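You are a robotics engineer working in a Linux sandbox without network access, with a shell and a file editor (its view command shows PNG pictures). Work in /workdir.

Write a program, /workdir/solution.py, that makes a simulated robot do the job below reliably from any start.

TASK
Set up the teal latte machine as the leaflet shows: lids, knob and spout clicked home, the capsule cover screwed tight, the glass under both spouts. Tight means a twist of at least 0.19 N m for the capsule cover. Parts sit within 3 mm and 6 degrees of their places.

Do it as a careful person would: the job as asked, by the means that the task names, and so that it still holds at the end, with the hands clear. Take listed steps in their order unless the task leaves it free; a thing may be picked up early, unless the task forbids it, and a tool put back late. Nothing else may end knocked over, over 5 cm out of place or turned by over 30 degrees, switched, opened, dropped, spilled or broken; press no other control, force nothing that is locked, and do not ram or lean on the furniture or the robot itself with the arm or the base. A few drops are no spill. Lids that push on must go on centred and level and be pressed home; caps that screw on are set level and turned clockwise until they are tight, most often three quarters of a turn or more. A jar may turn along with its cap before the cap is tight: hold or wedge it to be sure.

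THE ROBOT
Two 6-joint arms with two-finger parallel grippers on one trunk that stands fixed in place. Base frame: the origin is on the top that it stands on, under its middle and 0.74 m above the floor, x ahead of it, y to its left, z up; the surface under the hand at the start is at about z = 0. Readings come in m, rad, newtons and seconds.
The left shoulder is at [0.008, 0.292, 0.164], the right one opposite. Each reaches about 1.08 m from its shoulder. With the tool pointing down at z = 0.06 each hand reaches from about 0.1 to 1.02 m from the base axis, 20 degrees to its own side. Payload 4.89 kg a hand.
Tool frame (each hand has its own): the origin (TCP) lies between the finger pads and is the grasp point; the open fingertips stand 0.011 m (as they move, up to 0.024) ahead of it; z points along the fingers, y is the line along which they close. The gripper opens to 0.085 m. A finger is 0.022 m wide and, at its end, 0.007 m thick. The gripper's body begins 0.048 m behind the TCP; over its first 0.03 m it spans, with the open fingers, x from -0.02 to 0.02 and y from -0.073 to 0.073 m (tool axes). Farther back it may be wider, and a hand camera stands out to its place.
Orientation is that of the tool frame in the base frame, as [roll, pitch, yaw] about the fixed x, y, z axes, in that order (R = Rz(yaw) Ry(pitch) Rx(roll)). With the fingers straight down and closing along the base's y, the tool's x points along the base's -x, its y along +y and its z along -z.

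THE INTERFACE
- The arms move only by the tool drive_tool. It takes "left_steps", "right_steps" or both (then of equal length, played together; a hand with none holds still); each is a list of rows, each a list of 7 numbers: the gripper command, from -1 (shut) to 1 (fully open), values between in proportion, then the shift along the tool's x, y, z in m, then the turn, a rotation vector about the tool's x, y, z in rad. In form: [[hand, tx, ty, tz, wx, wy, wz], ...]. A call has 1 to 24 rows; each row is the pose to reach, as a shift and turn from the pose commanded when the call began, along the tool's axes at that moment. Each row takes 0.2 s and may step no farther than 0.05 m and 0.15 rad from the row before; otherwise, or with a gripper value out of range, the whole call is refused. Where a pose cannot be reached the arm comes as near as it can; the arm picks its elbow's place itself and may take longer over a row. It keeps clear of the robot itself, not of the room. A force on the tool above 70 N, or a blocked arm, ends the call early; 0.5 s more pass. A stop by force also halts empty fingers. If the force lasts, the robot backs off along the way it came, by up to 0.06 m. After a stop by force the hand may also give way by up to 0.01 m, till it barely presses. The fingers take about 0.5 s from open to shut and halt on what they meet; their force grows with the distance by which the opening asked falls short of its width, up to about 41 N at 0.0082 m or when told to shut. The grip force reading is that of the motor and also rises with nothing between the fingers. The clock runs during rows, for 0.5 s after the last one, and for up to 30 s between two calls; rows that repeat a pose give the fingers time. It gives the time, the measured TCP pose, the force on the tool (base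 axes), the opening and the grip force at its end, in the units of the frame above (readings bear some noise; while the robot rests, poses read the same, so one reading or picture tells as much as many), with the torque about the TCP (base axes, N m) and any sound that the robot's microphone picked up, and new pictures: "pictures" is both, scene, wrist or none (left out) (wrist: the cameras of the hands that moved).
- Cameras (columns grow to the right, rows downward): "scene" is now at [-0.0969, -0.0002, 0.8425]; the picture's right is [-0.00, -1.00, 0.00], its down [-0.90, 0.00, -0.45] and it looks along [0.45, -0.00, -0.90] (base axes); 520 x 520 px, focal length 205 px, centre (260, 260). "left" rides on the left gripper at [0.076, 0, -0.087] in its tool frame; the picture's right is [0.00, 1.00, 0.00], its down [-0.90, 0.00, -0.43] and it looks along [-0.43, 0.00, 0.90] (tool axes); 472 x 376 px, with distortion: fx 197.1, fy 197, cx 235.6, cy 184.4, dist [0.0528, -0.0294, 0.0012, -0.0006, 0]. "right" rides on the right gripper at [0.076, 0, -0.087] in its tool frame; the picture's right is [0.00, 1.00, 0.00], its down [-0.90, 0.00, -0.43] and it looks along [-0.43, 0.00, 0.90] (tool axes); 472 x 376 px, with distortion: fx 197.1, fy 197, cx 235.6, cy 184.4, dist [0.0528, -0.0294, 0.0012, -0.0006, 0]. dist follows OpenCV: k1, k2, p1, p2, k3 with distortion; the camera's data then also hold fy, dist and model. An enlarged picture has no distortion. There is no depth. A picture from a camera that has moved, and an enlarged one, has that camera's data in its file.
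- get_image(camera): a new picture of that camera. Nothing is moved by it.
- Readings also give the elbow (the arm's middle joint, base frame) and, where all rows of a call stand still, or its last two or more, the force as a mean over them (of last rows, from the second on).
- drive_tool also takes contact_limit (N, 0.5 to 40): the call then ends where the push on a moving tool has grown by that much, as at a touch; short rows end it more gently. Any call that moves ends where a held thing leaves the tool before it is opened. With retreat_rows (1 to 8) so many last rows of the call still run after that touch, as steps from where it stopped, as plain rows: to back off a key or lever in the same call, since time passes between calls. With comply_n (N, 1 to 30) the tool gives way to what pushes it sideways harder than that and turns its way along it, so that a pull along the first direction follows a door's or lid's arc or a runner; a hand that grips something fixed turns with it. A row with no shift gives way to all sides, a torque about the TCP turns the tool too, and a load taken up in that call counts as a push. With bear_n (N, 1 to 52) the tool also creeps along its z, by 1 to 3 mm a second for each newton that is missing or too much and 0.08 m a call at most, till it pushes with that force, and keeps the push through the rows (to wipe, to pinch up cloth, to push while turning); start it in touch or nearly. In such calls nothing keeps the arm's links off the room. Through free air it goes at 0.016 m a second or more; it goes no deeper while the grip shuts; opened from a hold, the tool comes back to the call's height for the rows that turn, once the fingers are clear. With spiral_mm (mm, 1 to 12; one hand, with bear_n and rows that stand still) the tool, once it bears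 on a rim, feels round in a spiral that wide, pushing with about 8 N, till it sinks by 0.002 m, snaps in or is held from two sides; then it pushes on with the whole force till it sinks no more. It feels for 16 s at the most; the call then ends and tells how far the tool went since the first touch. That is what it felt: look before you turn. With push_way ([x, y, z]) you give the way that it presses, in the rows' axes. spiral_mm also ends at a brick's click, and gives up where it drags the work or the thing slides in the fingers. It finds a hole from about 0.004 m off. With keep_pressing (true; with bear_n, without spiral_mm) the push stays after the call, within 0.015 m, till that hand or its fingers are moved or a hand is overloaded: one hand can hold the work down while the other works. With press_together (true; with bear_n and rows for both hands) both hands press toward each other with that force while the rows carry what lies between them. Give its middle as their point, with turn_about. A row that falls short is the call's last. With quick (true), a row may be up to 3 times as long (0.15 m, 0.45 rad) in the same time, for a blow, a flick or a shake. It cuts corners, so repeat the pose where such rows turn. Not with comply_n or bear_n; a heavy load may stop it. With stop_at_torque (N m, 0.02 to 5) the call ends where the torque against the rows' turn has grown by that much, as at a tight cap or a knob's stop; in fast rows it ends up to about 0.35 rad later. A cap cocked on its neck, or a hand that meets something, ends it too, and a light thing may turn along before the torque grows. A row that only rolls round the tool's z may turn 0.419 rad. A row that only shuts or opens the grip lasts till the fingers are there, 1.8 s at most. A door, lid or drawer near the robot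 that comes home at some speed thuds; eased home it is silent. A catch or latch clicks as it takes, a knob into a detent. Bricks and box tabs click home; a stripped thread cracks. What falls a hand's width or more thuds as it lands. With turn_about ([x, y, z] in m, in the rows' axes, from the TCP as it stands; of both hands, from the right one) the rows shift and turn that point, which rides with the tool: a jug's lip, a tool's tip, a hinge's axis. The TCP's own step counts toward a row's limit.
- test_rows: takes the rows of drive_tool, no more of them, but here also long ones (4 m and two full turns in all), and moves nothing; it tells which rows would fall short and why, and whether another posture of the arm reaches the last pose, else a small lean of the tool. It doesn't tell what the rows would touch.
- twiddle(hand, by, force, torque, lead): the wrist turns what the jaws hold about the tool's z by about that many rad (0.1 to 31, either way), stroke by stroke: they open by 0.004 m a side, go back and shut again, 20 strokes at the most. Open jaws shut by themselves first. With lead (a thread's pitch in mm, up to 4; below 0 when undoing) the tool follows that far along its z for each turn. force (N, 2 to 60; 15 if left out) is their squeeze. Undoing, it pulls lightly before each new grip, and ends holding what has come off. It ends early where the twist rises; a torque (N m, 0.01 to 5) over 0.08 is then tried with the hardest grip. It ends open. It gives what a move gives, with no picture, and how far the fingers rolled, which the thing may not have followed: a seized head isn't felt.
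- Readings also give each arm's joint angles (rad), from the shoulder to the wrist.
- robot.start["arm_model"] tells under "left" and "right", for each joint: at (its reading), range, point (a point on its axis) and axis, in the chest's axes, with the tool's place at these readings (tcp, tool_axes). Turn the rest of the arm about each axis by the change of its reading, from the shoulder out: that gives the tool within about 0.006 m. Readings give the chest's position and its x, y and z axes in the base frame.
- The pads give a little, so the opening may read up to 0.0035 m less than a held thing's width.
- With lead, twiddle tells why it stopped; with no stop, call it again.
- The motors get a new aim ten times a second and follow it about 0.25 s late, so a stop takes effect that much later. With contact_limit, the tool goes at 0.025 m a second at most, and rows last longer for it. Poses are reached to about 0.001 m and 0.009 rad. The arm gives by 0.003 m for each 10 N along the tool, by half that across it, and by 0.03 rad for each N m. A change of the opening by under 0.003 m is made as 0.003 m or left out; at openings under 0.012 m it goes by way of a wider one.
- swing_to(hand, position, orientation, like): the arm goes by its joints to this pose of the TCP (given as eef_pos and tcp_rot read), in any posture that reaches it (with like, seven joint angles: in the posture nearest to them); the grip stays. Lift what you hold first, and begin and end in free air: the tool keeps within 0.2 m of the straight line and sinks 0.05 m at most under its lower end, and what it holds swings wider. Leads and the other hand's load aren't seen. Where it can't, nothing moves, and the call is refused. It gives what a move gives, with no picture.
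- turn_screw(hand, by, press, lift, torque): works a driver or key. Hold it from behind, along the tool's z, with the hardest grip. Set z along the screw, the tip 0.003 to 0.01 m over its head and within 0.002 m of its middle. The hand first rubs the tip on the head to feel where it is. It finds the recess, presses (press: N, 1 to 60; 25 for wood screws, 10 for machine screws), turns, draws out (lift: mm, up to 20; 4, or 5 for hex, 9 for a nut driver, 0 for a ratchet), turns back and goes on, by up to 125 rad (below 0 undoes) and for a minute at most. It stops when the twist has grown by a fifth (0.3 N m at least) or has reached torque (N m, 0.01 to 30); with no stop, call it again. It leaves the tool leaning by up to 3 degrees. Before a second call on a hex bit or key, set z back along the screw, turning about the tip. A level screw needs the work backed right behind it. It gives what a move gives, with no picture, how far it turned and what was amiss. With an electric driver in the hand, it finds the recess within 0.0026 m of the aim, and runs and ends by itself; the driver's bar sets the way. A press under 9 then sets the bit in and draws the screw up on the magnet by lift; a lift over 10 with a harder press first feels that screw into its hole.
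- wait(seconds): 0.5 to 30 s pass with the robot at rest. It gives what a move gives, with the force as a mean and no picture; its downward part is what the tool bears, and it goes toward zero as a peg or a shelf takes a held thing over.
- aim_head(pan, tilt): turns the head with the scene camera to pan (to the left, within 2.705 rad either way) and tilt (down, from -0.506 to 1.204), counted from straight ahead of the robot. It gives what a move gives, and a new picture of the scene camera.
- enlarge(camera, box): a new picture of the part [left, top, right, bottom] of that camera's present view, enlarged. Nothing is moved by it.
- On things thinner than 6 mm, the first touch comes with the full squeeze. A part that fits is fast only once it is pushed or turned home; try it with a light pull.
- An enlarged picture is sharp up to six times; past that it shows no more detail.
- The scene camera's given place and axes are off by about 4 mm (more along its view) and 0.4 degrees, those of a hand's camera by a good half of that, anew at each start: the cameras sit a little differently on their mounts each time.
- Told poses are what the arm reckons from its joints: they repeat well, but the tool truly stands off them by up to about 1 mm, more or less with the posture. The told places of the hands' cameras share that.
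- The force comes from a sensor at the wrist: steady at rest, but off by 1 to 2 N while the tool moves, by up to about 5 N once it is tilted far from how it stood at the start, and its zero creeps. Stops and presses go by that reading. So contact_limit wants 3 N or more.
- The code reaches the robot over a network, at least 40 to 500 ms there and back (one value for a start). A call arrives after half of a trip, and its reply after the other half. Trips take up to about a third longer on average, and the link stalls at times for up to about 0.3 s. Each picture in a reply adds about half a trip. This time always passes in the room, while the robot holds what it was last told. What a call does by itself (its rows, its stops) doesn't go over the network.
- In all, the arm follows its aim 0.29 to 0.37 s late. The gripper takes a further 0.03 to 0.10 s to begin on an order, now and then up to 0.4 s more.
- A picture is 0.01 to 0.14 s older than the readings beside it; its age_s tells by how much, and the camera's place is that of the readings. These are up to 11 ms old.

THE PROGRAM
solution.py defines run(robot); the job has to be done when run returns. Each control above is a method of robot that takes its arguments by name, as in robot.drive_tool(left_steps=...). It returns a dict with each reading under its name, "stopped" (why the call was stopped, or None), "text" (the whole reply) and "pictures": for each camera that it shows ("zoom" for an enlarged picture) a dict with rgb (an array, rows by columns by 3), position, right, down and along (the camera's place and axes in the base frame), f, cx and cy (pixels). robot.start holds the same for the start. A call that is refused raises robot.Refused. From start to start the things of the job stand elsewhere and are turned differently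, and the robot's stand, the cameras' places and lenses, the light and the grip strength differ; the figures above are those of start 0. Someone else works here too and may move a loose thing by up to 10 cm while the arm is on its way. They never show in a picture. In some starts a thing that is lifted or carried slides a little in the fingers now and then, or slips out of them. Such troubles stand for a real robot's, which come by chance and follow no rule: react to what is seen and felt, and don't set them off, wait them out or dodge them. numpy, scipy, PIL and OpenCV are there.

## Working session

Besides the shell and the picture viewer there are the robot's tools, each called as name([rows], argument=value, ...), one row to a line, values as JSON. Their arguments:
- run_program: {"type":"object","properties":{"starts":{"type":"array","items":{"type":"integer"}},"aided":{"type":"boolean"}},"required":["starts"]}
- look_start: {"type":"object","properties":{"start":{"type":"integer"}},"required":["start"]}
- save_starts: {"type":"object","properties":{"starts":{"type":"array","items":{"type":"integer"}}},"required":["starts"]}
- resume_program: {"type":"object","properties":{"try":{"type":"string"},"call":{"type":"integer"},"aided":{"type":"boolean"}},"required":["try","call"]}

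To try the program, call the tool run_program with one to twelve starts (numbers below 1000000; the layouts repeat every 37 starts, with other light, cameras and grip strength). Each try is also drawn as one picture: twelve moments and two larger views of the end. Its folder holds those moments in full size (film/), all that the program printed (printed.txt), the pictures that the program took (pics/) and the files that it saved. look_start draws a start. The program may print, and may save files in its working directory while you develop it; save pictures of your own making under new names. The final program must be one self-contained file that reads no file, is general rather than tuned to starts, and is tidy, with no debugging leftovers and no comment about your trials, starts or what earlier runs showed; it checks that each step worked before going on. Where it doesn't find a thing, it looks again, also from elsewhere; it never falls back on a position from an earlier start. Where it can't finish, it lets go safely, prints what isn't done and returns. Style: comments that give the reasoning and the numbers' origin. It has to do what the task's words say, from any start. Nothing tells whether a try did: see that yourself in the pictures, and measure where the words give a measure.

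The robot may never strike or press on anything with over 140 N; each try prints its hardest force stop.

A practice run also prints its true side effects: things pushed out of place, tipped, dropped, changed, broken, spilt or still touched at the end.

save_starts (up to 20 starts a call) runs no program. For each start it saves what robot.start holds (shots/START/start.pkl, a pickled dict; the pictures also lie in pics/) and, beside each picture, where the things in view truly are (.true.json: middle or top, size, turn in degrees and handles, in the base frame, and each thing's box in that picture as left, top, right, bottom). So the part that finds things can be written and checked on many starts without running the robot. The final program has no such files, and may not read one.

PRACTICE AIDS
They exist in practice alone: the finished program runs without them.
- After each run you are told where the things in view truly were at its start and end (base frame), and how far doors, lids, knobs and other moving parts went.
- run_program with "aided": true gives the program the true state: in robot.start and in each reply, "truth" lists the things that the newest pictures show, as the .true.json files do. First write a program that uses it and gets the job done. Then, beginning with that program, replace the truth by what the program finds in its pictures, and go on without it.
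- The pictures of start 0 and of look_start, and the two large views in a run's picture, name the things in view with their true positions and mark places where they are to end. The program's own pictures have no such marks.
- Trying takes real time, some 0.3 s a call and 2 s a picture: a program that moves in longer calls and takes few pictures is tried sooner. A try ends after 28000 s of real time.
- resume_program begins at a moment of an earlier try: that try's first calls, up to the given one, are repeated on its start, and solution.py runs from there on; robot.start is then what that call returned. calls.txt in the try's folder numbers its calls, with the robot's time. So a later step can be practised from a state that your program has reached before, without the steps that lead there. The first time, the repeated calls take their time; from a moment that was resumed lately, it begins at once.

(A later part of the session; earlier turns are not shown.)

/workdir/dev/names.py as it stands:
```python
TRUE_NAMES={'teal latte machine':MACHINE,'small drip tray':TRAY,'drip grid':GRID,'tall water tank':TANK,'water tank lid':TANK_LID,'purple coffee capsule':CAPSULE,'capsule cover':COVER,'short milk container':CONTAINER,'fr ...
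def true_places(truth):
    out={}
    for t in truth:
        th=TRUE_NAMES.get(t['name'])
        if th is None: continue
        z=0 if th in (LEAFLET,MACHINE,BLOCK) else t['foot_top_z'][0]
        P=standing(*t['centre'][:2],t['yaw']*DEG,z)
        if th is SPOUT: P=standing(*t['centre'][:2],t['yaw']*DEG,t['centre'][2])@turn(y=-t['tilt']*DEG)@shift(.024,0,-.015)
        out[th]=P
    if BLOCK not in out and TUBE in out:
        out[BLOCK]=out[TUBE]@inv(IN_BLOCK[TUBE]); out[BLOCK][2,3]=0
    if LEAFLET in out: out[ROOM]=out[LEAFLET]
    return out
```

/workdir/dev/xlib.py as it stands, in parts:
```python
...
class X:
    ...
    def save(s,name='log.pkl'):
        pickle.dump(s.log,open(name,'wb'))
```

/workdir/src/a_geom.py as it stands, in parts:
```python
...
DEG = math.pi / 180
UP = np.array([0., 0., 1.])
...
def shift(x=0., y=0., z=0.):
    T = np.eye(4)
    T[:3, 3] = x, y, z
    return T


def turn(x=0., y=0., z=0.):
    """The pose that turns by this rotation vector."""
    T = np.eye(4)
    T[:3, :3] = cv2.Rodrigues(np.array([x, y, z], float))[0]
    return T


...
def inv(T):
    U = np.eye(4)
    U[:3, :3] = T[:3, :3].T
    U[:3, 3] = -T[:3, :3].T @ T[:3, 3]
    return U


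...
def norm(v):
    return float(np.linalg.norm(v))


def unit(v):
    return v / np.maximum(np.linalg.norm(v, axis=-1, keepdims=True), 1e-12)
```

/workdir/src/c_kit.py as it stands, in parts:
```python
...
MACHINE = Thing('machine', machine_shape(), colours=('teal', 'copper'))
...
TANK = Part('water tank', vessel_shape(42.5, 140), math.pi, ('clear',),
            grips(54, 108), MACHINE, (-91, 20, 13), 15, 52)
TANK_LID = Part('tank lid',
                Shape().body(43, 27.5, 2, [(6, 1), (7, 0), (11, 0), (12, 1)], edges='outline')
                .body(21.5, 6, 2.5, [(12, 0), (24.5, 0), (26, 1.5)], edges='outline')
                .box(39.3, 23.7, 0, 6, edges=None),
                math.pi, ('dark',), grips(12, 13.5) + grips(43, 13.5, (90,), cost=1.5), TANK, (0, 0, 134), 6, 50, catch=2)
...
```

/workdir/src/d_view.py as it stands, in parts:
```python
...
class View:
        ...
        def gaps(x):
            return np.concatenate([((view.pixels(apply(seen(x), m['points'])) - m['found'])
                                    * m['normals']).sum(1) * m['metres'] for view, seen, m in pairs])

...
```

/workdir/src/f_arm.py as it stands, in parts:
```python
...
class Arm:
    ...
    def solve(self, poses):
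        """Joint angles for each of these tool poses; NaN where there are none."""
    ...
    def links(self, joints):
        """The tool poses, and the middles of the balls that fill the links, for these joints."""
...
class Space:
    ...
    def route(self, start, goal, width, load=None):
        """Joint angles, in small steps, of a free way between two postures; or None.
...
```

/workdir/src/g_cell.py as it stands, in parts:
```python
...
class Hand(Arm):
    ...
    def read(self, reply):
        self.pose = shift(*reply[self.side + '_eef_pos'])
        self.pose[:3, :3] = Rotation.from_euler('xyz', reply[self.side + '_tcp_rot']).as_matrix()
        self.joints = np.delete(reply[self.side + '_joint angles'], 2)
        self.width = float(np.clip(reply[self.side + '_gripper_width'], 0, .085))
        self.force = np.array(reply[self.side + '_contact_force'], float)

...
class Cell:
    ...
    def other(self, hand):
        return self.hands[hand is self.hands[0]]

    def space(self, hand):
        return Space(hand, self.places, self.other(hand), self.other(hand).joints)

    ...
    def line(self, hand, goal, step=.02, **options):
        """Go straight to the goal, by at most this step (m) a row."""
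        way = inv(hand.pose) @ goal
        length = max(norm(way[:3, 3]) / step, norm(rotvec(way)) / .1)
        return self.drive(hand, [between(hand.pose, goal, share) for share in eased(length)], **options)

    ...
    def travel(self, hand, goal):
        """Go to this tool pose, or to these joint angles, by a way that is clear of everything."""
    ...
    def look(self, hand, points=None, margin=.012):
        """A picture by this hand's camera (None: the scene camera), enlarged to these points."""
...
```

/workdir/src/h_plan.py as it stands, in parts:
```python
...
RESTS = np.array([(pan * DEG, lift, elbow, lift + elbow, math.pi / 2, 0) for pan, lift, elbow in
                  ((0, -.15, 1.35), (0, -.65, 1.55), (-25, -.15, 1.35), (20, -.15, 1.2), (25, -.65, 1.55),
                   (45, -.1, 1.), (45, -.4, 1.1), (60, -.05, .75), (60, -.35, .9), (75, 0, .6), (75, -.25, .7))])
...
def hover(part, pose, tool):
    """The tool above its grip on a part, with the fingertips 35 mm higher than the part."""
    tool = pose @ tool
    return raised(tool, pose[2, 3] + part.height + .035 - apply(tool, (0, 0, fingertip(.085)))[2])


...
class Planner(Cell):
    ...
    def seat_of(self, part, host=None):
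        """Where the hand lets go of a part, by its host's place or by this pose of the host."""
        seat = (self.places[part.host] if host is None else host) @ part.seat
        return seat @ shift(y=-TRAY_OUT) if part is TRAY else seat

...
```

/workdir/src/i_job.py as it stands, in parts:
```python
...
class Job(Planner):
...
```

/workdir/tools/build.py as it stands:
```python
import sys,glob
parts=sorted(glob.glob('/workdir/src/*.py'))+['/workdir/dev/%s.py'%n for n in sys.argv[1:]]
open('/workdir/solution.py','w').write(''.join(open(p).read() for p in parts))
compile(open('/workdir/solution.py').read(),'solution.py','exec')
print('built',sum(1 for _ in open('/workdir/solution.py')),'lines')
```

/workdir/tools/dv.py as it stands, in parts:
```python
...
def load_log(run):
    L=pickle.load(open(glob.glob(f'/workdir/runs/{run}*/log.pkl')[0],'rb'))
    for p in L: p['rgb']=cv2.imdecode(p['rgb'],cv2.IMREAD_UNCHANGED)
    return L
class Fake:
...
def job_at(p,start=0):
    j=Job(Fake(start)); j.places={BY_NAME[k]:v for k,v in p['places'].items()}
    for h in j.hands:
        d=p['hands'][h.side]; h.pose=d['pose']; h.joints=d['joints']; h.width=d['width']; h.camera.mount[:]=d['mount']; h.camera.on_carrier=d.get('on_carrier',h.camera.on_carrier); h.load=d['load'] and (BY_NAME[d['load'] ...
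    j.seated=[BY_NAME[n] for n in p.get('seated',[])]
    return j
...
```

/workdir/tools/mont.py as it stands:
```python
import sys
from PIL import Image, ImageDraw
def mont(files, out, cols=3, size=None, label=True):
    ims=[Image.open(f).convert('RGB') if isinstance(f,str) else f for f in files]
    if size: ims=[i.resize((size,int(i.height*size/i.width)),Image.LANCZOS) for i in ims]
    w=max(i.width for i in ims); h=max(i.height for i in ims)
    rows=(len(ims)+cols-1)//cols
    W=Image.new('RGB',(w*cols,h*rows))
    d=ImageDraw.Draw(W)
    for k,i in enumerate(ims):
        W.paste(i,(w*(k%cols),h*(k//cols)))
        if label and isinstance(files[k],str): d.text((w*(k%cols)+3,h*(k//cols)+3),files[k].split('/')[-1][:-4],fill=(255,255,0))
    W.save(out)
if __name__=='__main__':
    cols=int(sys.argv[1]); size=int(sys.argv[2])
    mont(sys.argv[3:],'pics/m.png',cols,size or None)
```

```bash
cd /workdir
grep -h -i "slipped\|TRUTH MOVED\|left the tool" runs/009_*/printed.txt | cut -c1-160; echo; grep -n -B8 -m1 "hardest press" runs/009_start42/printed.txt | cut -c1-420; echo; for s in 39 40 42 43 44 45 46 47 48; do echo $s $(grep -v "^ \|^#\|^mount\|^missing" runs/009_start$s/printed.txt | sort | uniq -c | cut -c1-80 | grep -v "Trace\|run_path"); done; grep -c "out of reach" runs/009_*/printed.txt
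```

```text
    #27 TRUTH MOVED teal latte machine [0.373, -0.061, 0.092] -> [0.421, -0.109, 0.092] tilt 0
    #321 t=602 drive_tool right p=[ 343.  -416.1   67.5] F=[ 0.4 -0.5 -0.1] M=[0.06 0.04 0.  ] w=18.5 ff=0.0 stopped in row 7 (right hand): the held thing left 
the froth knob has slipped out of the fingers.
    #152 TRUTH MOVED water tank lid [0.177, 0.109, 0.013] -> [0.188, 0.168, 0.013] tilt 0

34-#137 == put water tank [left cost 1.4 tilt 0 w 54]
35-    #139 fit water tank met 0.68 moved [-0.1   0.52  0.19] [ 0.1  -0.17  0.01] vs truth [-0.36  1.02  1.26] -0.3
36-    #140 fit machine met 0.63 moved [-0.11 -0.07  0.18] [ 0.    0.07 -0.09] vs truth [ 0.63  0.16 -0.08] 0.2
37-    #140 fit machine socket met 0.54 moved [-0.  -0.1 -0. ] [-0.   -0.    0.05] vs truth [ 0.63  0.06 -0.08] 0.3
38-    #146 t=274 drive_tool left p=[422.6 164.1 140.6] F=[ 0.4 -0.2  0.7] M=[0.03 0.01 0.01] w=54.0 ff=46.0 stopped in row 16 (left hand): TOUCH
39-    water tank: load - goal [ 0.62  0.09 -0.29] F=[ 0.4 -0.2  0.7]
40-    #149 fit water tank met 0.74 moved [ 0.41 -0.75 -0.69] [-0.15  0.39  0.32] vs truth [ 0.82 -0.71  0.26] -0.4
41-#149 == take tank lid [right cost 1.9 tilt 0 w 12]
42:    #151 t=289 drive_tool right p=[ 214.  -233.9  619.7] F=[-0.2  0.2 -0.5] M=[-0.03 -0.04  0.03] w=85.0 ff=0.1 the right forearm leant on something, up to 98 N | hardest press of base, trunk or arm so far: 62 N | stops so far: 1 | stopped in row 13 (right hand): the arm was blocked (forearm on something outside); the commanded pose is now the measured one

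39
40
42 1 the right hand was stopped: stopped in row 13 (right hand): the arm was
43
44 1 the tank lid is not where it was.
45 1 10 the milk container is not where it was.
46 1 10 the glass is not where it was.
47 1 10 the milk container does not sit in the fingers as it was taken.
48 1 10 the fingers did not meet the tank lid.
runs/009_start37/printed.txt:0
runs/009_start38/printed.txt:0
runs/009_start39/printed.txt:0
runs/009_start40/printed.txt:0
runs/009_start41/printed.txt:27
runs/009_start42/printed.txt:0
runs/009_start43/printed.txt:0
runs/009_start44/printed.txt:0
runs/009_start45/printed.txt:0
runs/009_start46/printed.txt:0
runs/009_start47/printed.txt:0
runs/009_start48/printed.txt:22
```

```bash
cd /workdir && sed -n 43,48p runs/009_start42/printed.txt | cut -c1-200; sed -n 149,154p runs/009_start42/calls.txt; cat > dev/t18.py <<'E'
exec(open('/workdir/tools/dv.py').read())
L=load_log('009_start42')
p=[p for p in L if p['n']==149][0]; j=job_at(p)
j.places[TANK]=j.places[MACHINE]@TANK.seat; j.seated.append(TANK)
print({h.side:h.joints for h in j.hands})
plan=j.plan(TANK_LID,j.seat_of(TANK_LID)); print(plan.hand.side,plan.rest)
h=plan.hand; j.other(h).joints=plan.rest
way=j.space(h).route(h.joints,h.solve(hover(TANK_LID,j.places[TANK_LID],plan.tool))[0],.085)
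P,B=h.links(way)
k=np.linalg.norm(P[:,:3,3]-(.214,-.234,.62),axis=1).argmin()
print(len(way),k,P[k,:3,3],way[k]); print(B[k,12:22]*1e3)
print(way[::8]); print(j.space(h).gaps(way,.085)[::4]*1e3)
print(Fake(5).start['pictures']['scene']['position'])
E
python3 dev/t18.py; ls runs/009_start42/film; python3 tools/mont.py 3 470 shots/5/pics/000_scene.png runs/009_start42/film/02*.png runs/009_start42/film/03*.png
```

```text
the right hand was stopped: stopped in row 13 (right hand): the arm was blocked (forearm on something outside); the commanded pose is now the measured one.
#151 == back_off
#151 == take tank lid [right cost 1.6 tilt 0 w 12]
    #152 t=295 drive_tool right p=[315.4 303.1  71.4] F=[0.6 0.4 0.2] M=[-0.06  0.08  0.02] w=85.0 ff=0.1 hardest press of base, trunk or arm so far: 62 N | stops so far: 1
    #153 t=296 drive_tool right p=[315.3 303.2  71.2] F=[0.3 0.3 0.2] M=[-0.05  0.03  0.03] w=85.0 ff=0.1 hardest press of base, trunk or arm so far: 62 N | stops so far: 1
    #154 t=298 drive_tool right p=[315.2 303.2  71.1] F=[0.6 0.5 0. ] M=[-0.07  0.08  0.02] w=24.4 ff=0.1 hardest press of base, trunk or arm so far: 62 N | stops so far: 1
149 278.7 s enlarge
150 283.9 s drive_tool
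151 288.6 s drive_tool
152 295.1 s drive_tool
153 296.5 s drive_tool
154 298.4 s drive_tool
{'left': array([ 0.31, -0.09,  2.07,  1.98,  1.57, -1.2 ]), 'right': array([ 0.  , -0.15,  1.35,  1.2 ,  1.57,  0.  ])}
right [ 0.   -0.65  1.55  0.9   1.57  0.  ]
150 36 [ 0.22 -0.24  0.62] [ 0.27 -0.29  0.98  0.58  1.58 -0.89]
[[-100.93 -301.13  570.89]
 [ -87.94 -347.33  570.89]
 [ -74.41 -395.47  570.89]
 [ -60.87 -443.6   570.89]
 [ -26.07 -436.93  614.35]
 [   7.92 -427.37  657.82]
 [  41.91 -417.81  701.28]
 [  75.9  -408.26  744.75]
 [ 109.9  -398.7   788.21]
 [ 143.89 -389.14  831.68]]
[[ 0.   -0.15  1.35  1.2   1.57  0.  ]
 [ 0.06 -0.18  1.27  1.06  1.58 -0.2 ]
 [ 0.12 -0.21  1.18  0.93  1.58 -0.39]
 [ 0.18 -0.25  1.1   0.79  1.58 -0.59]
 [ 0.24 -0.28  1.02  0.65  1.58 -0.79]
 [ 0.3  -0.31  0.93  0.51  1.58 -0.99]
 [ 0.36 -0.34  0.85  0.38  1.58 -1.19]
 [ 0.42 -0.37  0.78  0.26  1.58 -1.36]
 [ 0.47 -0.27  0.81  0.4   1.58 -1.16]
 [ 0.53 -0.17  0.85  0.55  1.58 -0.96]
 [ 0.58 -0.07  0.89  0.7   1.58 -0.76]
 [ 0.64  0.02  0.93  0.85  1.58 -0.56]
 [ 0.69  0.12  0.96  1.    1.58 -0.37]
 [ 0.75  0.22  1.    1.15  1.58 -0.17]
 [ 0.8   0.32  1.04  1.29  1.58  0.03]
 [ 0.86  0.41  1.08  1.44  1.57  0.23]
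 [ 0.91  0.51  1.11  1.59  1.57  0.43]
 [ 0.97  0.61  1.15  1.74  1.57  0.63]
 [ 1.02  0.71  1.19  1.89  1.57  0.83]]
[50.   50.   50.   50.   50.   50.   50.   50.   50.   50.   50.   50.   50.   50.   50.   50.   50.   50.   50.   50.   50.   50.   50.   50.   50.   50.   50.   50.
 50.   50.   50.   50.   50.   35.46 29.23 29.46 34.8  50.  ]
[-0.09 -0.    0.85]
00_0s.png
01_39s.png
02_98s.png
03_146s.png
04_209s.png
05_327s.png
06_470s.png
07_727s.png
08_853s.png
09_999s.png
10_1234s.png
11_1396s.png
```

View /workdir/pics/m.png

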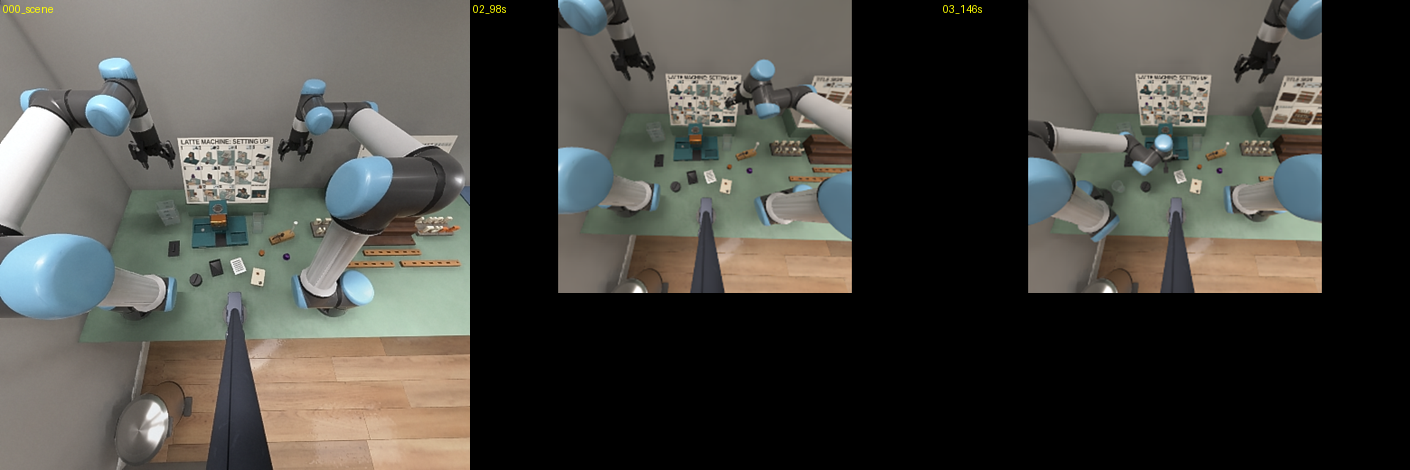

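```bash
cd /workdir && cat > dev/e4.py <<'E'

import pickle
from PIL import Image as _I
def run(robot):
    job=Job(robot)
    for hand in job.hands: job.travel(hand,RESTS[0])
    for k,(pan,tilt) in enumerate(((0,-.3),(-1.1,-.3),(1.1,-.3),(-2.4,-.2),(2.4,-.2))):
        p=robot.aim_head(pan=pan,tilt=tilt)['pictures']['scene']
        _I.fromarray(p['rgb']).save(f'head{k}.png'); pickle.dump(p,open(f'head{k}.pkl','wb'))
E
python3 tools/build.py e4; python3 - <<'E'
exec(open('/workdir/tools/dv.py').read())
ims=[]
for s in (38,40,43,44,46,48):
    for p in load_log(f'009_start{s}'):
        if p['stage']=='panel': ims.append(Image.fromarray(p['rgb'])); print(s,p['n'])
mont(ims[:4],'pics/m.png',2,700)
E
```

```text
built 1523 lines
38 67
40 67
43 67
44 67
46 67
48 67
```

run_program(starts=[42,45])

```text
start 42: the program ran to its end; ended at 23 s after 7 calls; force stops 0; side effects: none; picture: runs/010_start42/film.png
truly, at the start (base frame, m): teal latte machine middle [0.407, 0.072, 0.092], turned -87.0 degrees; small drip tray middle [0.209, 0.085, 0.012], turned 105.0 degrees; drip grid middle [0.217, -0.019, 0.007], turned -70.0 degrees; tall water tank middle [0.49, 0.337, 0.07], turned 102.0 degrees; purple coffee capsule middle [0.263, -0.261, 0.013], turned -55.0 degrees; short milk container middle [0.435, -0.127, 0.048], turned 0.0 degrees; suction tube middle [0.381, -0.293, 0.069], turned -71.0 degrees; latte glass middle [0.136, 0.315, 0.038], turned -4.0 degrees; water tank lid middle [0.315, 0.303, 0.013], turned -174.0 degrees; capsule cover middle [0.149, 0.175, 0.023], turned 159.0 degrees; frothing lid middle [0.157, -0.109, 0.015], turned -13.0 degrees; froth knob middle [0.282, -0.139, 0.011], turned -66.0 degrees; milk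 spout middle [0.358, -0.224, 0.038], turned -71.0 degrees; leaflet middle [0.624, 0.03, 0.233], turned -90.0 degrees; letter d middle [0.443, -0.446, 0.038], turned -90.0 degrees; letter e middle [0.443, -0.492, 0.038], turned -90.0 degrees
truly, at the end (base frame, m): teal latte machine middle [0.407, 0.072, 0.092], turned -87.0 degrees; small drip tray middle [0.209, 0.085, 0.012], turned 105.0 degrees; drip grid middle [0.217, -0.019, 0.007], turned -70.0 degrees; tall water tank middle [0.49, 0.337, 0.07], turned 102.0 degrees; purple coffee capsule middle [0.263, -0.261, 0.013], turned -55.0 degrees; short milk container middle [0.435, -0.127, 0.048], turned 0.0 degrees; suction tube middle [0.381, -0.293, 0.069], turned -71.0 degrees; water tank lid middle [0.315, 0.303, 0.013], turned -174.0 degrees; capsule cover middle [0.149, 0.175, 0.023], turned 159.0 degrees; frothing lid middle [0.157, -0.109, 0.015], turned -13.0 degrees; froth knob middle [0.282, -0.139, 0.011], turned -66.0 degrees; milk spout middle [0.358, -0.224, 0.038], turned -71.0 degrees; leaflet middle [0.624, 0.03, 0.233], turned -90.0 degrees

start 45: the program ran to its end; ended at 22 s after 7 calls; force stops 0; side effects: none; picture: runs/010_start45/film.png
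truly, at the start (base frame, m): teal latte machine middle [0.306, -0.015, 0.092], turned -88.0 degrees; small drip tray middle [0.204, 0.197, 0.012], turned -115.0 degrees; drip grid middle [0.402, 0.263, 0.007], turned -13.0 degrees; tall water tank middle [0.308, 0.213, 0.07], turned -75.0 degrees; purple coffee capsule middle [0.171, 0.033, 0.013], turned 124.0 degrees; short milk container middle [0.064, -0.163, 0.048], turned -138.0 degrees; suction tube middle [0.213, -0.319, 0.069], turned -84.0 degrees; latte glass middle [0.164, 0.296, 0.038], turned 147.0 degrees; water tank lid middle [0.388, 0.396, 0.013], turned -138.0 degrees; capsule cover middle [0.065, 0.089, 0.023], turned -151.0 degrees; frothing lid middle [0.32, -0.34, 0.015], turned -113.0 degrees; froth knob middle [0.429, -0.283, 0.011], turned 117.0 degrees; milk spout middle [0.206, -0.247, 0.038], turned -84.0 degrees; leaflet middle [0.519, -0.027, 0.233], turned -89.0 degrees
truly, at the end (base frame, m): teal latte machine middle [0.306, -0.015, 0.092], turned -88.0 degrees; small drip tray middle [0.204, 0.197, 0.012], turned -115.0 degrees; drip grid middle [0.402, 0.263, 0.007], turned -13.0 degrees; tall water tank middle [0.308, 0.213, 0.07], turned -75.0 degrees; purple coffee capsule middle [0.171, 0.033, 0.013], turned 124.0 degrees; suction tube middle [0.213, -0.319, 0.069], turned -84.0 degrees; latte glass middle [0.164, 0.296, 0.038], turned 147.0 degrees; water tank lid middle [0.388, 0.396, 0.013], turned -138.0 degrees; frothing lid middle [0.32, -0.34, 0.015], turned -113.0 degrees; froth knob middle [0.429, -0.283, 0.011], turned 117.0 degrees; milk spout middle [0.206, -0.247, 0.038], turned -84.0 degrees; leaflet middle [0.519, -0.027, 0.233], turned -89.0 degrees
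```

View /workdir/pics/m.png

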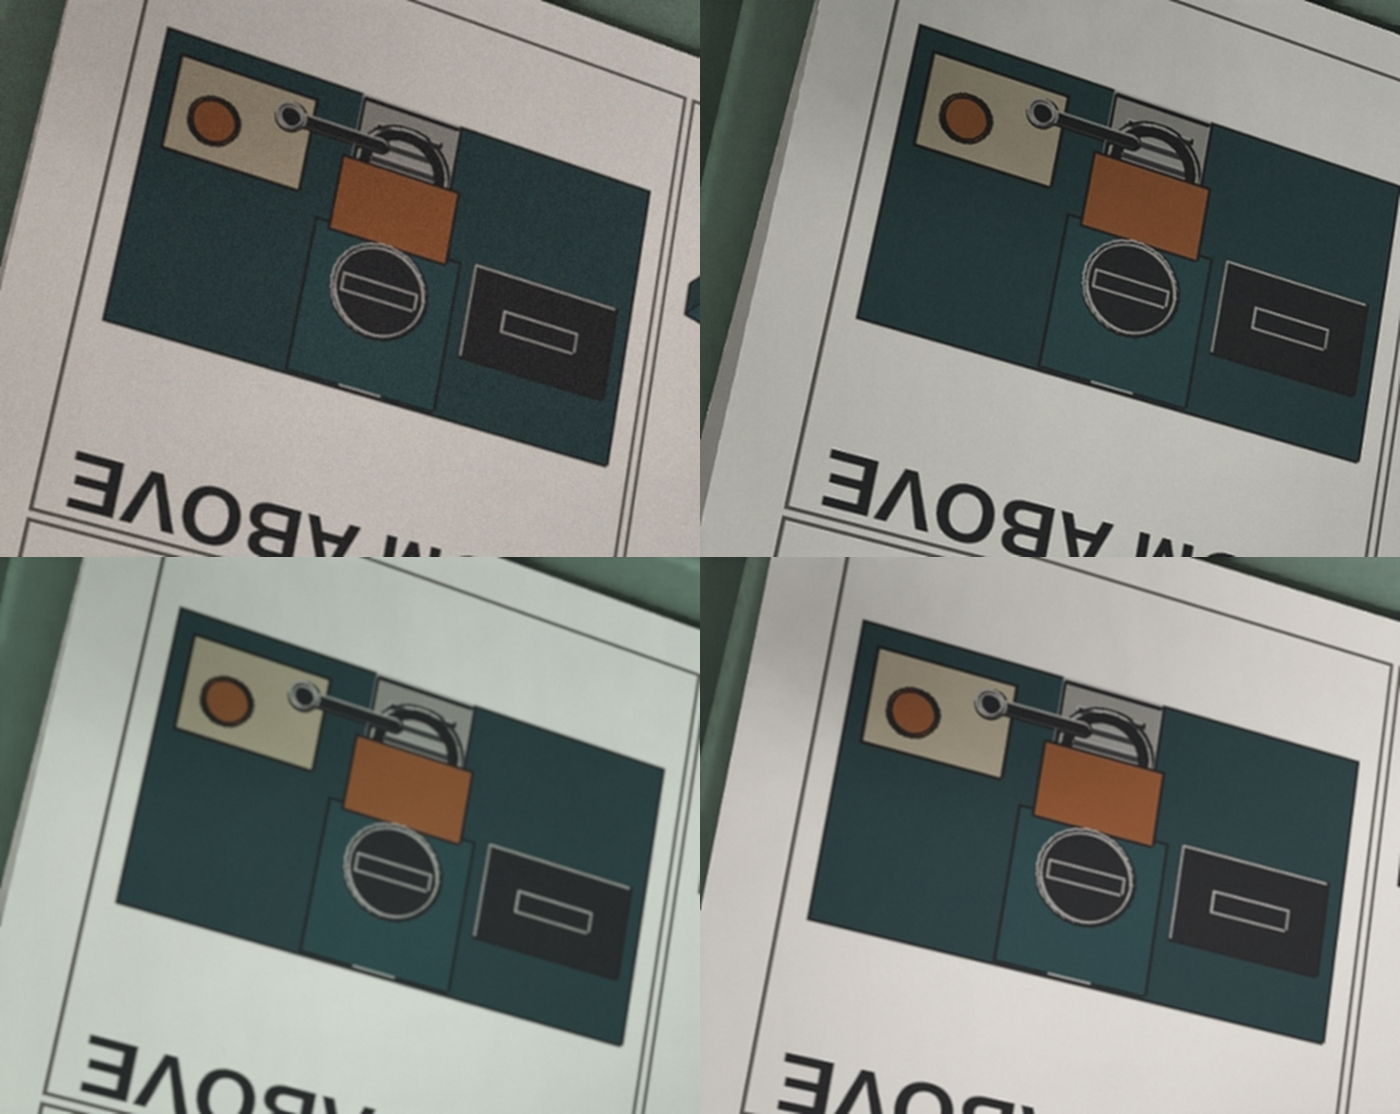

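```bash
cd /workdir && python3 - <<'E'
exec(open('/workdir/tools/dv.py').read())
p=[p for p in load_log('009_start48') if p['stage']=='panel'][0]
k=472/700
src=(np.array([(863.5-700,620.5-557),(1359-700,762-557),(1323.5-700,1044-557),(808.5-700,919-557)])*k-.5).astype(np.float32)
S=4; f=lambda u,v:((u+150)*S,(95-v)*S)
dst=np.array([f(143,-85),f(-143,-85),f(-143,85),f(143,85)],np.float32)
im=cv2.warpPerspective(p['rgb'],cv2.getPerspectiveTransform(src,dst),(300*S,190*S),flags=cv2.INTER_CUBIC)
I=lambda u,v:tuple(int(round(x)) for x in f(u,v))
for c,r in (((3,-46),27.5),((3,25.2),27.5),((109,-41),14),((69,-58),8)): cv2.circle(im,I(*c),int(r*S),(255,0,0),1,cv2.LINE_AA)
for (u,v),(a,b) in (((3,-45),(28,37)),((95,-45),(38,27.5)),((-91,20),(43,27.5)),((3,-23.5),(34,21))): cv2.rectangle(im,I(u-a,v-b),I(u+a,v+b),(255,255,0),1)
cv2.line(im,I(69,-58),I(13,-58),(255,0,0),1)
H=[Image.open(f'runs/010_start42/head{k}.png').resize((400,400)) for k in (2,0,1)]
W=Image.new('RGB',(1200,1160)); W.paste(Image.fromarray(im),(0,0))
for k,h in enumerate(H): W.paste(h,(400*k,760))
W.save('pics/m.png')
E
```

```text
(no output)
```

View /workdir/pics/m.png

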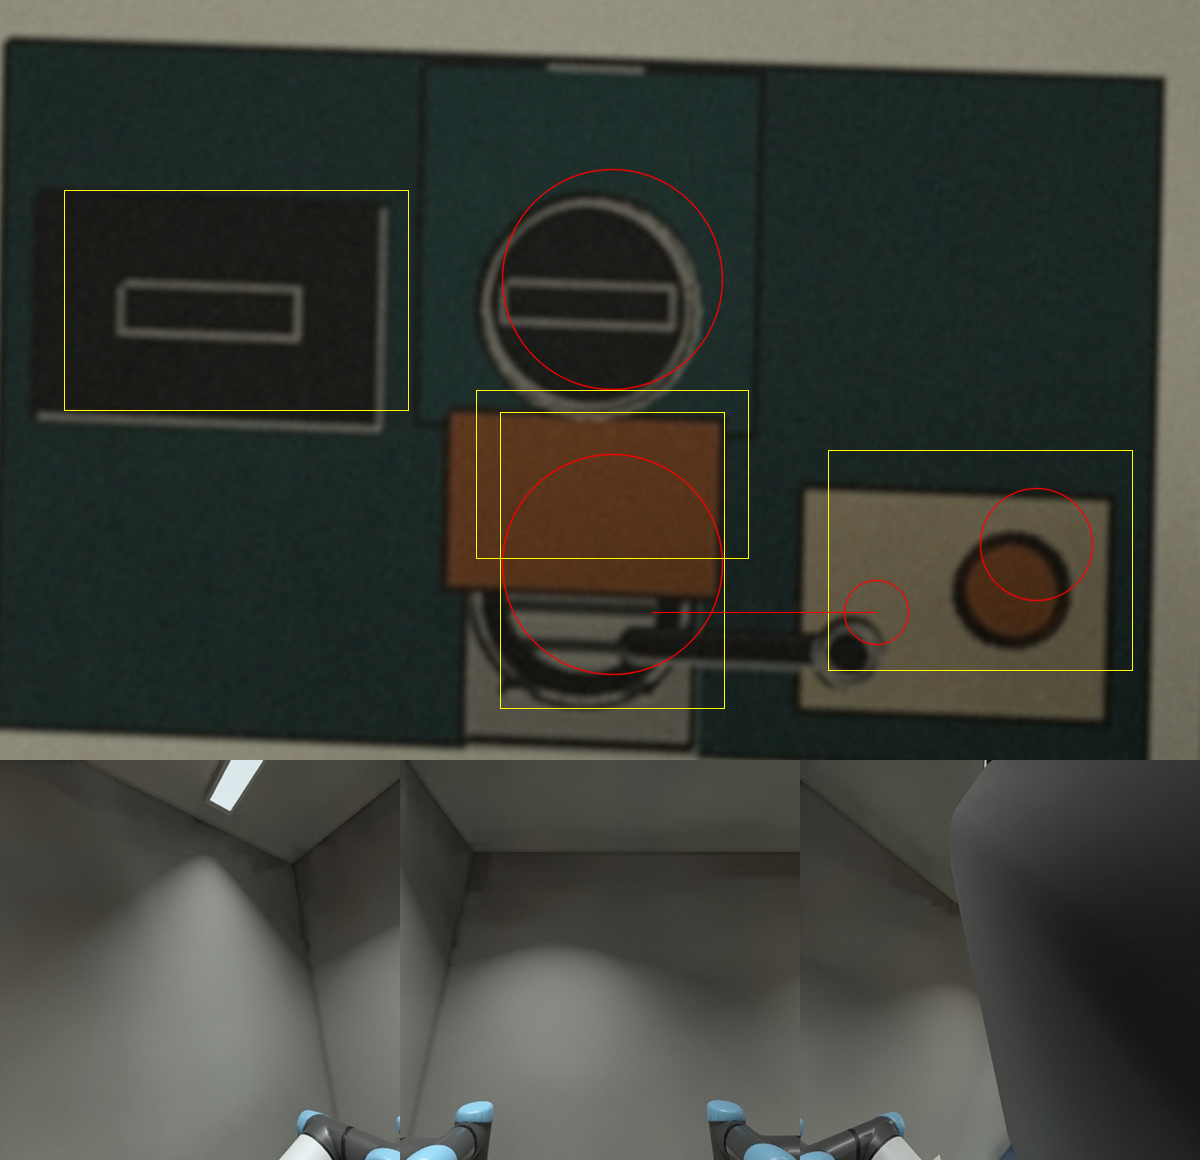

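```bash
cd /workdir && python3 - <<'E'
exec(open('/workdir/tools/dv.py').read())
p=[p for p in load_log('009_start48') if p['stage']=='panel'][0]
g=cv2.GaussianBlur(p['rgb'][...,0],(0,0),1); m=(g<110).astype(np.uint8)
m=cv2.morphologyEx(m,cv2.MORPH_CLOSE,np.ones((7,7)))
c=max(cv2.findContours(m,cv2.RETR_EXTERNAL,cv2.CHAIN_APPROX_NONE)[0],key=cv2.contourArea)
q=cv2.approxPolyDP(cv2.convexHull(c),10,True)[:,0].astype(np.float32); print(q)
src=np.array([q[np.argmin(q@d)] for d in ((1,1),(-1,1),(-1,-1),(1,-1))])
S=3; f=lambda u,v:((u+150)*S,(95-v)*S)
dst=np.array([f(143.7,-85.7),f(-143.7,-85.7),f(-143.7,85.7),f(143.7,85.7)],np.float32)
im=cv2.warpPerspective(p['rgb'],cv2.getPerspectiveTransform(src,dst),(300*S,190*S),flags=cv2.INTER_CUBIC)
im=np.clip(im*1.5,0,255).astype(np.uint8)
I=lambda u,v:tuple(int(round(x)) for x in f(u,v))
for c,r in (((3,-46),27.5),((3,25.2),27.5),((109,-41),14),((69,-58),8)): cv2.circle(im,I(*c),int(r*S),(255,0,0),1,cv2.LINE_AA)
for (u,v),(a,b) in (((3,-45),(28,37)),((95,-45),(38,27.5)),((-91,20),(43,27.5)),((3,-23.5),(34,21))): cv2.rectangle(im,I(u-a,v-b),I(u+a,v+b),(255,255,0),1)
W=Image.new('RGB',(1300,1090)); W.paste(Image.fromarray(im),(0,0))
for r,s in enumerate((42,45)):
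  for i,k in enumerate((4,2,0,1,3)): W.paste(Image.open(f'runs/010_start{s}/head{k}.png').resize((258,258)),(260*i,570+260*r))
W.save('pics/m.png')
for s in (42,45):
  for k in (1,3): p=pickle.load(open(f'runs/010_start{s}/head{k}.pkl','rb')); print(p['position'],p['along'])
E
```

```text
[[  0.   0.]
 [139.   0.]
 [453. 137.]
 [427. 329.]
 [230. 375.]
 [ 26. 375.]
 [  0. 239.]]
[-0.12 -0.07  0.96] [ 0.43 -0.85  0.3 ]
[-0.22 -0.06  0.96] [-0.72 -0.66  0.2 ]
[-0.12 -0.07  0.96] [ 0.43 -0.85  0.3 ]
[-0.22 -0.06  0.96] [-0.72 -0.66  0.2 ]
```

View /workdir/pics/m.png

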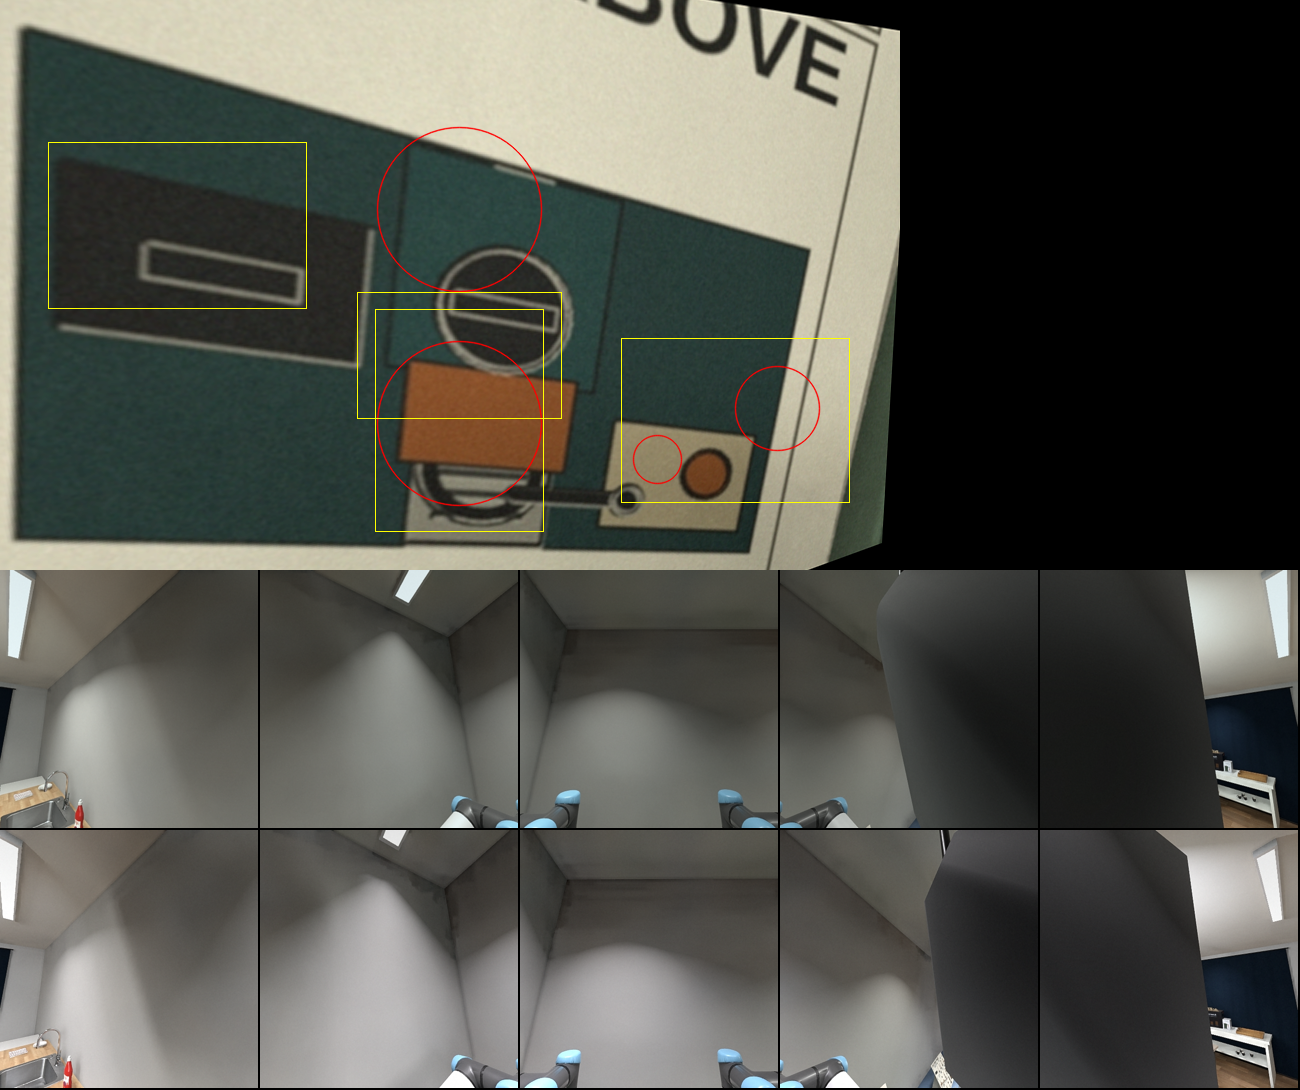

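```bash
cd /workdir && cat > dev/e4.py <<'E'

import pickle
from PIL import Image as _I
def run(robot):
    job=Job(robot); job.places.update(true_places(robot.start['truth'])); out=[]
    for hand in job.hands: job.travel(hand,RESTS[0])
    hand=job.hands[0]; target=np.array([-.15,-.35,.95])
    for eye in ((.45,.1,.5),(.2,.15,.55),(.45,-.15,.45)):
        best=None
        for roll in range(0,360,20):
          for off in (0,.25,-.25):
            z=unit(target-eye); x=unit(np.cross(UP,z)); C=shift(*eye); C[:3,:3]=np.c_[x,np.cross(z,x),z]
            T=C@turn(z=roll*DEG)@turn(x=off)@inv(hand.camera.on_carrier); q=hand.solve(T)[0]
            if np.isfinite(q).all() and job.space(hand).gaps(q,.085)[0]>.03 and hand.links(q)[1][0][:,2].max()<.72:
                c=np.abs(q-hand.joints).sum()+3*abs(off)
                if best is None or c<best[0]: best=c,q
        if best:
            try: job.travel(hand,best[1])
            except Trouble as e: print(e); continue
            out.append(robot.get_image(camera='left')['pictures']['left'])
        else: print('none',eye)
    for pan,tilt in ((-1.75,.9),(-1.75,.3),(-1.1,.3)):
        out.append(robot.aim_head(pan=pan,tilt=tilt)['pictures']['scene'])
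    pickle.dump((out,robot.start['truth']),open('look.pkl','wb'))
    for k,p in enumerate(out): _I.fromarray(p['rgb']).save(f'look{k}.png')
E
python3 tools/build.py names e4
```

```text
built 1553 lines
```

run_program(starts=[42], aided=true)

```text
start 42: the program ran to its end; ended at 26 s after 10 calls; force stops 0; side effects: none; picture: runs/011_start42/film.png
truly, at the start (base frame, m): teal latte machine middle [0.407, 0.072, 0.092], turned -87.0 degrees; small drip tray middle [0.209, 0.085, 0.012], turned 105.0 degrees; drip grid middle [0.217, -0.019, 0.007], turned -70.0 degrees; tall water tank middle [0.49, 0.337, 0.07], turned 102.0 degrees; purple coffee capsule middle [0.263, -0.261, 0.013], turned -55.0 degrees; short milk container middle [0.435, -0.127, 0.048], turned 0.0 degrees; suction tube middle [0.381, -0.293, 0.069], turned -71.0 degrees; latte glass middle [0.136, 0.315, 0.038], turned -4.0 degrees; water tank lid middle [0.315, 0.303, 0.013], turned -174.0 degrees; capsule cover middle [0.149, 0.175, 0.023], turned 159.0 degrees; frothing lid middle [0.157, -0.109, 0.015], turned -13.0 degrees; froth knob middle [0.282, -0.139, 0.011], turned -66.0 degrees; milk spout middle [0.358, -0.224, 0.038], turned -71.0 degrees; leaflet middle [0.624, 0.03, 0.233], turned -90.0 degrees; letter d middle [0.443, -0.446, 0.038], turned -90.0 degrees; letter e middle [0.443, -0.492, 0.038], turned -90.0 degrees
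truly, at the end (base frame, m): teal latte machine middle [0.407, 0.072, 0.092], turned -87.0 degrees; small drip tray middle [0.209, 0.085, 0.012], turned 105.0 degrees; drip grid middle [0.217, -0.019, 0.007], turned -70.0 degrees; tall water tank middle [0.49, 0.337, 0.07], turned 102.0 degrees; purple coffee capsule middle [0.263, -0.261, 0.013], turned -55.0 degrees; short milk container middle [0.435, -0.127, 0.048], turned 0.0 degrees; suction tube middle [0.381, -0.293, 0.069], turned -71.0 degrees; water tank lid middle [0.315, 0.303, 0.013], turned -174.0 degrees; capsule cover middle [0.149, 0.175, 0.023], turned 159.0 degrees; frothing lid middle [0.157, -0.109, 0.015], turned -13.0 degrees; froth knob middle [0.282, -0.139, 0.011], turned -66.0 degrees; milk spout middle [0.358, -0.224, 0.038], turned -71.0 degrees
none (0.45, -0.15, 0.45)
```

```bash
cd /workdir && python3 tools/mont.py 3 472 runs/011_start42/look?.png; python3 -c "
import pickle,numpy as np
np.set_printoptions(precision=3,suppress=True)
for p in pickle.load(open('runs/011_start42/look.pkl','rb'))[0]: print([np.array(p[k]) for k in ('position','right','down','along')])"
```

```text
[array([0.45, 0.1 , 0.5 ]), array([0.059, 0.664, 0.745]), array([-0.727,  0.541, -0.424]), array([-0.684, -0.517,  0.514])]
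[array([0.198, 0.149, 0.55 ]), array([-0.141,  0.679,  0.721]), array([-0.721,  0.429, -0.545]), array([-0.679, -0.596,  0.429])]
[array([-0.174, -0.075,  0.857]), array([-0.984,  0.179,  0.   ]), array([ 0.14 ,  0.772, -0.62 ]), array([-0.111, -0.61 , -0.785])]
[array([-0.177, -0.093,  0.91 ]), array([-0.984,  0.179,  0.   ]), array([ 0.053,  0.293, -0.955]), array([-0.171, -0.939, -0.298])]
[array([-0.117, -0.084,  0.91 ]), array([-0.891, -0.454,  0.   ]), array([-0.134,  0.263, -0.955]), array([ 0.434, -0.851, -0.295])]
```

View /workdir/pics/m.png

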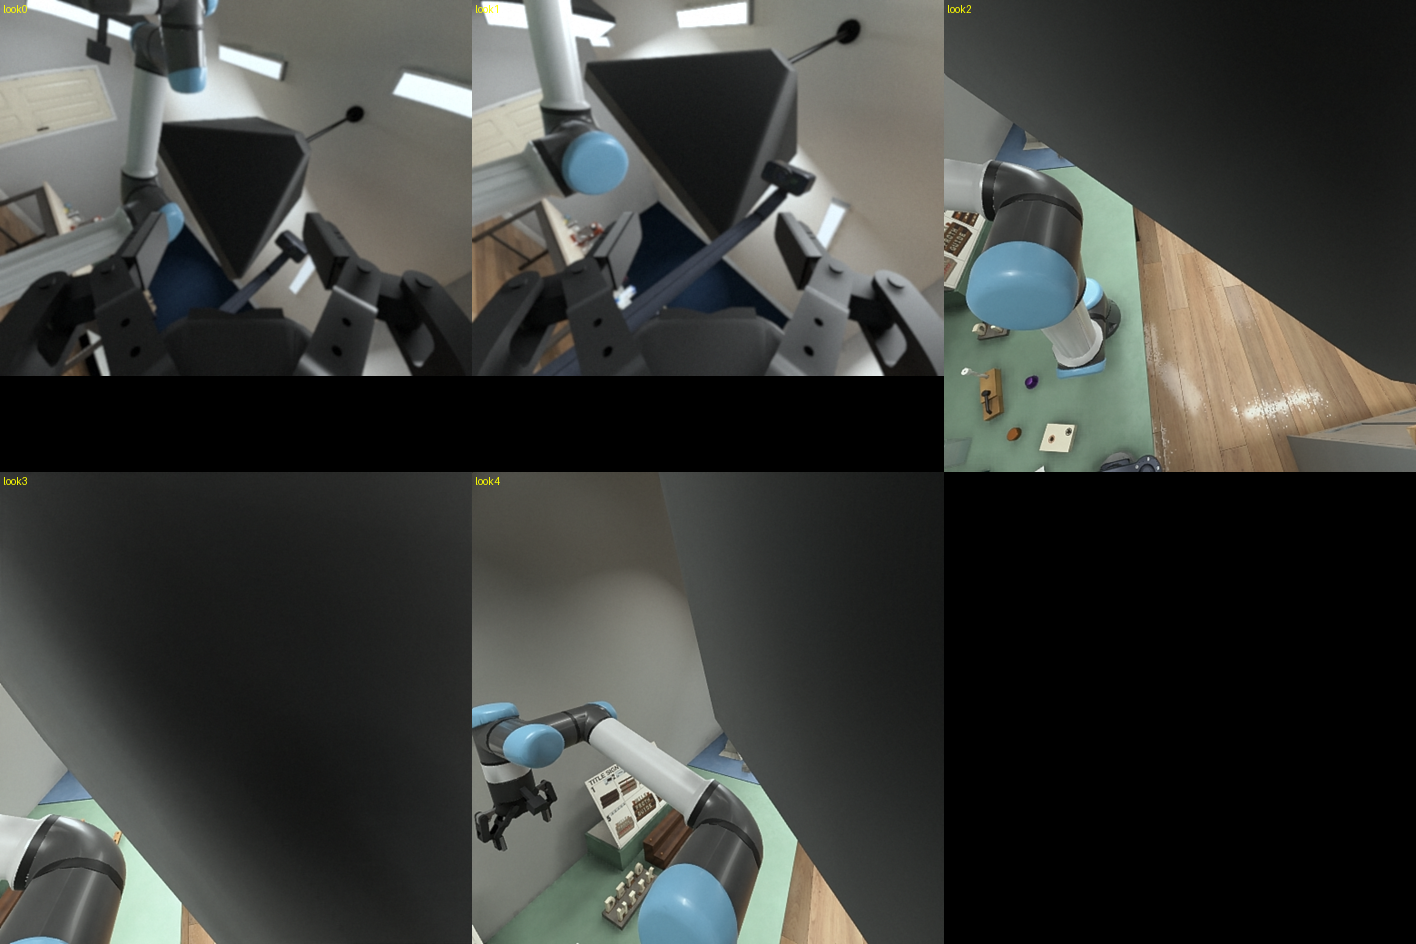

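```bash
cd /workdir && python3 - <<'E'
exec(open('/workdir/tools/dv.py').read())
P,truth=pickle.load(open('runs/011_start42/look.pkl','rb'))
def ray(p,uv):
    uv=np.array(uv,float)*(520/472 if 'dist' not in p else 1)
    K=np.array([[p['f'],0,p['cx']],[0,p['f'],p['cy']],[0,0,1]])
    n=cv2.undistortPoints(uv.reshape(1,1,2),K,np.array(p.get('dist',[0]*5),float))[0,0]
    return np.array(p['position']),unit(np.array(p['right'])*n[0]+np.array(p['down'])*n[1]+np.array(p['along']))
def tri(obs):
    R=[ray(P[k],uv) for k,uv in obs]; A=sum(np.eye(3)-np.outer(d,d) for o,d in R); b=sum((np.eye(3)-np.outer(d,d))@o for o,d in R)
    X=np.linalg.solve(A,b); return X*1e3,[round(norm(np.cross(X-o,d))*1e3) for o,d in R]
print('A',tri([(0,(158,124)),(1,(115,66)),(4,(245,250))]))
print('B',tri([(0,(237,279)),(1,(250,237)),(2,(446,380))]))
print('cord',tri([(0,(305,140)),(1,(318,62))]),'rose',tri([(0,(355,114)),(1,(377,30))]))
print('top',tri([(0,(265,118)),(1,(300,50))]))
for uv in ((0,72),(200,210),(420,365)):
    o,d=ray(P[2],uv); print([ (o+d*(z-o[2])/d[2])*1e3 for z in (.72,.74,.76)])
E
```

```text
A (array([ 104.36, -547.7 ,  729.86]), [17, 3, 14])
B (array([-271.37,  -77.66,  726.89]), [4, 4, 5])
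cord (array([ -18.95, -276.28, 1318.  ]), [5, 5]) rose (array([  -5.33, -259.06, 1781.86]), [1, 1])
top (array([  70.74, -330.95, 1163.  ]), [74, 74])
[array([ 121.52, -581.12,  720.  ]), array([  78.37, -507.13,  740.  ]), array([  35.23, -433.13,  760.  ])]
[array([-169.22, -212.65,  720.  ]), array([-169.86, -192.52,  740.  ]), array([-170.5, -172.4,  760. ])]
[array([-270.8 ,  -81.35,  720.  ]), array([-256.59,  -80.42,  740.  ]), array([-242.38,  -79.5 ,  760.  ])]
```

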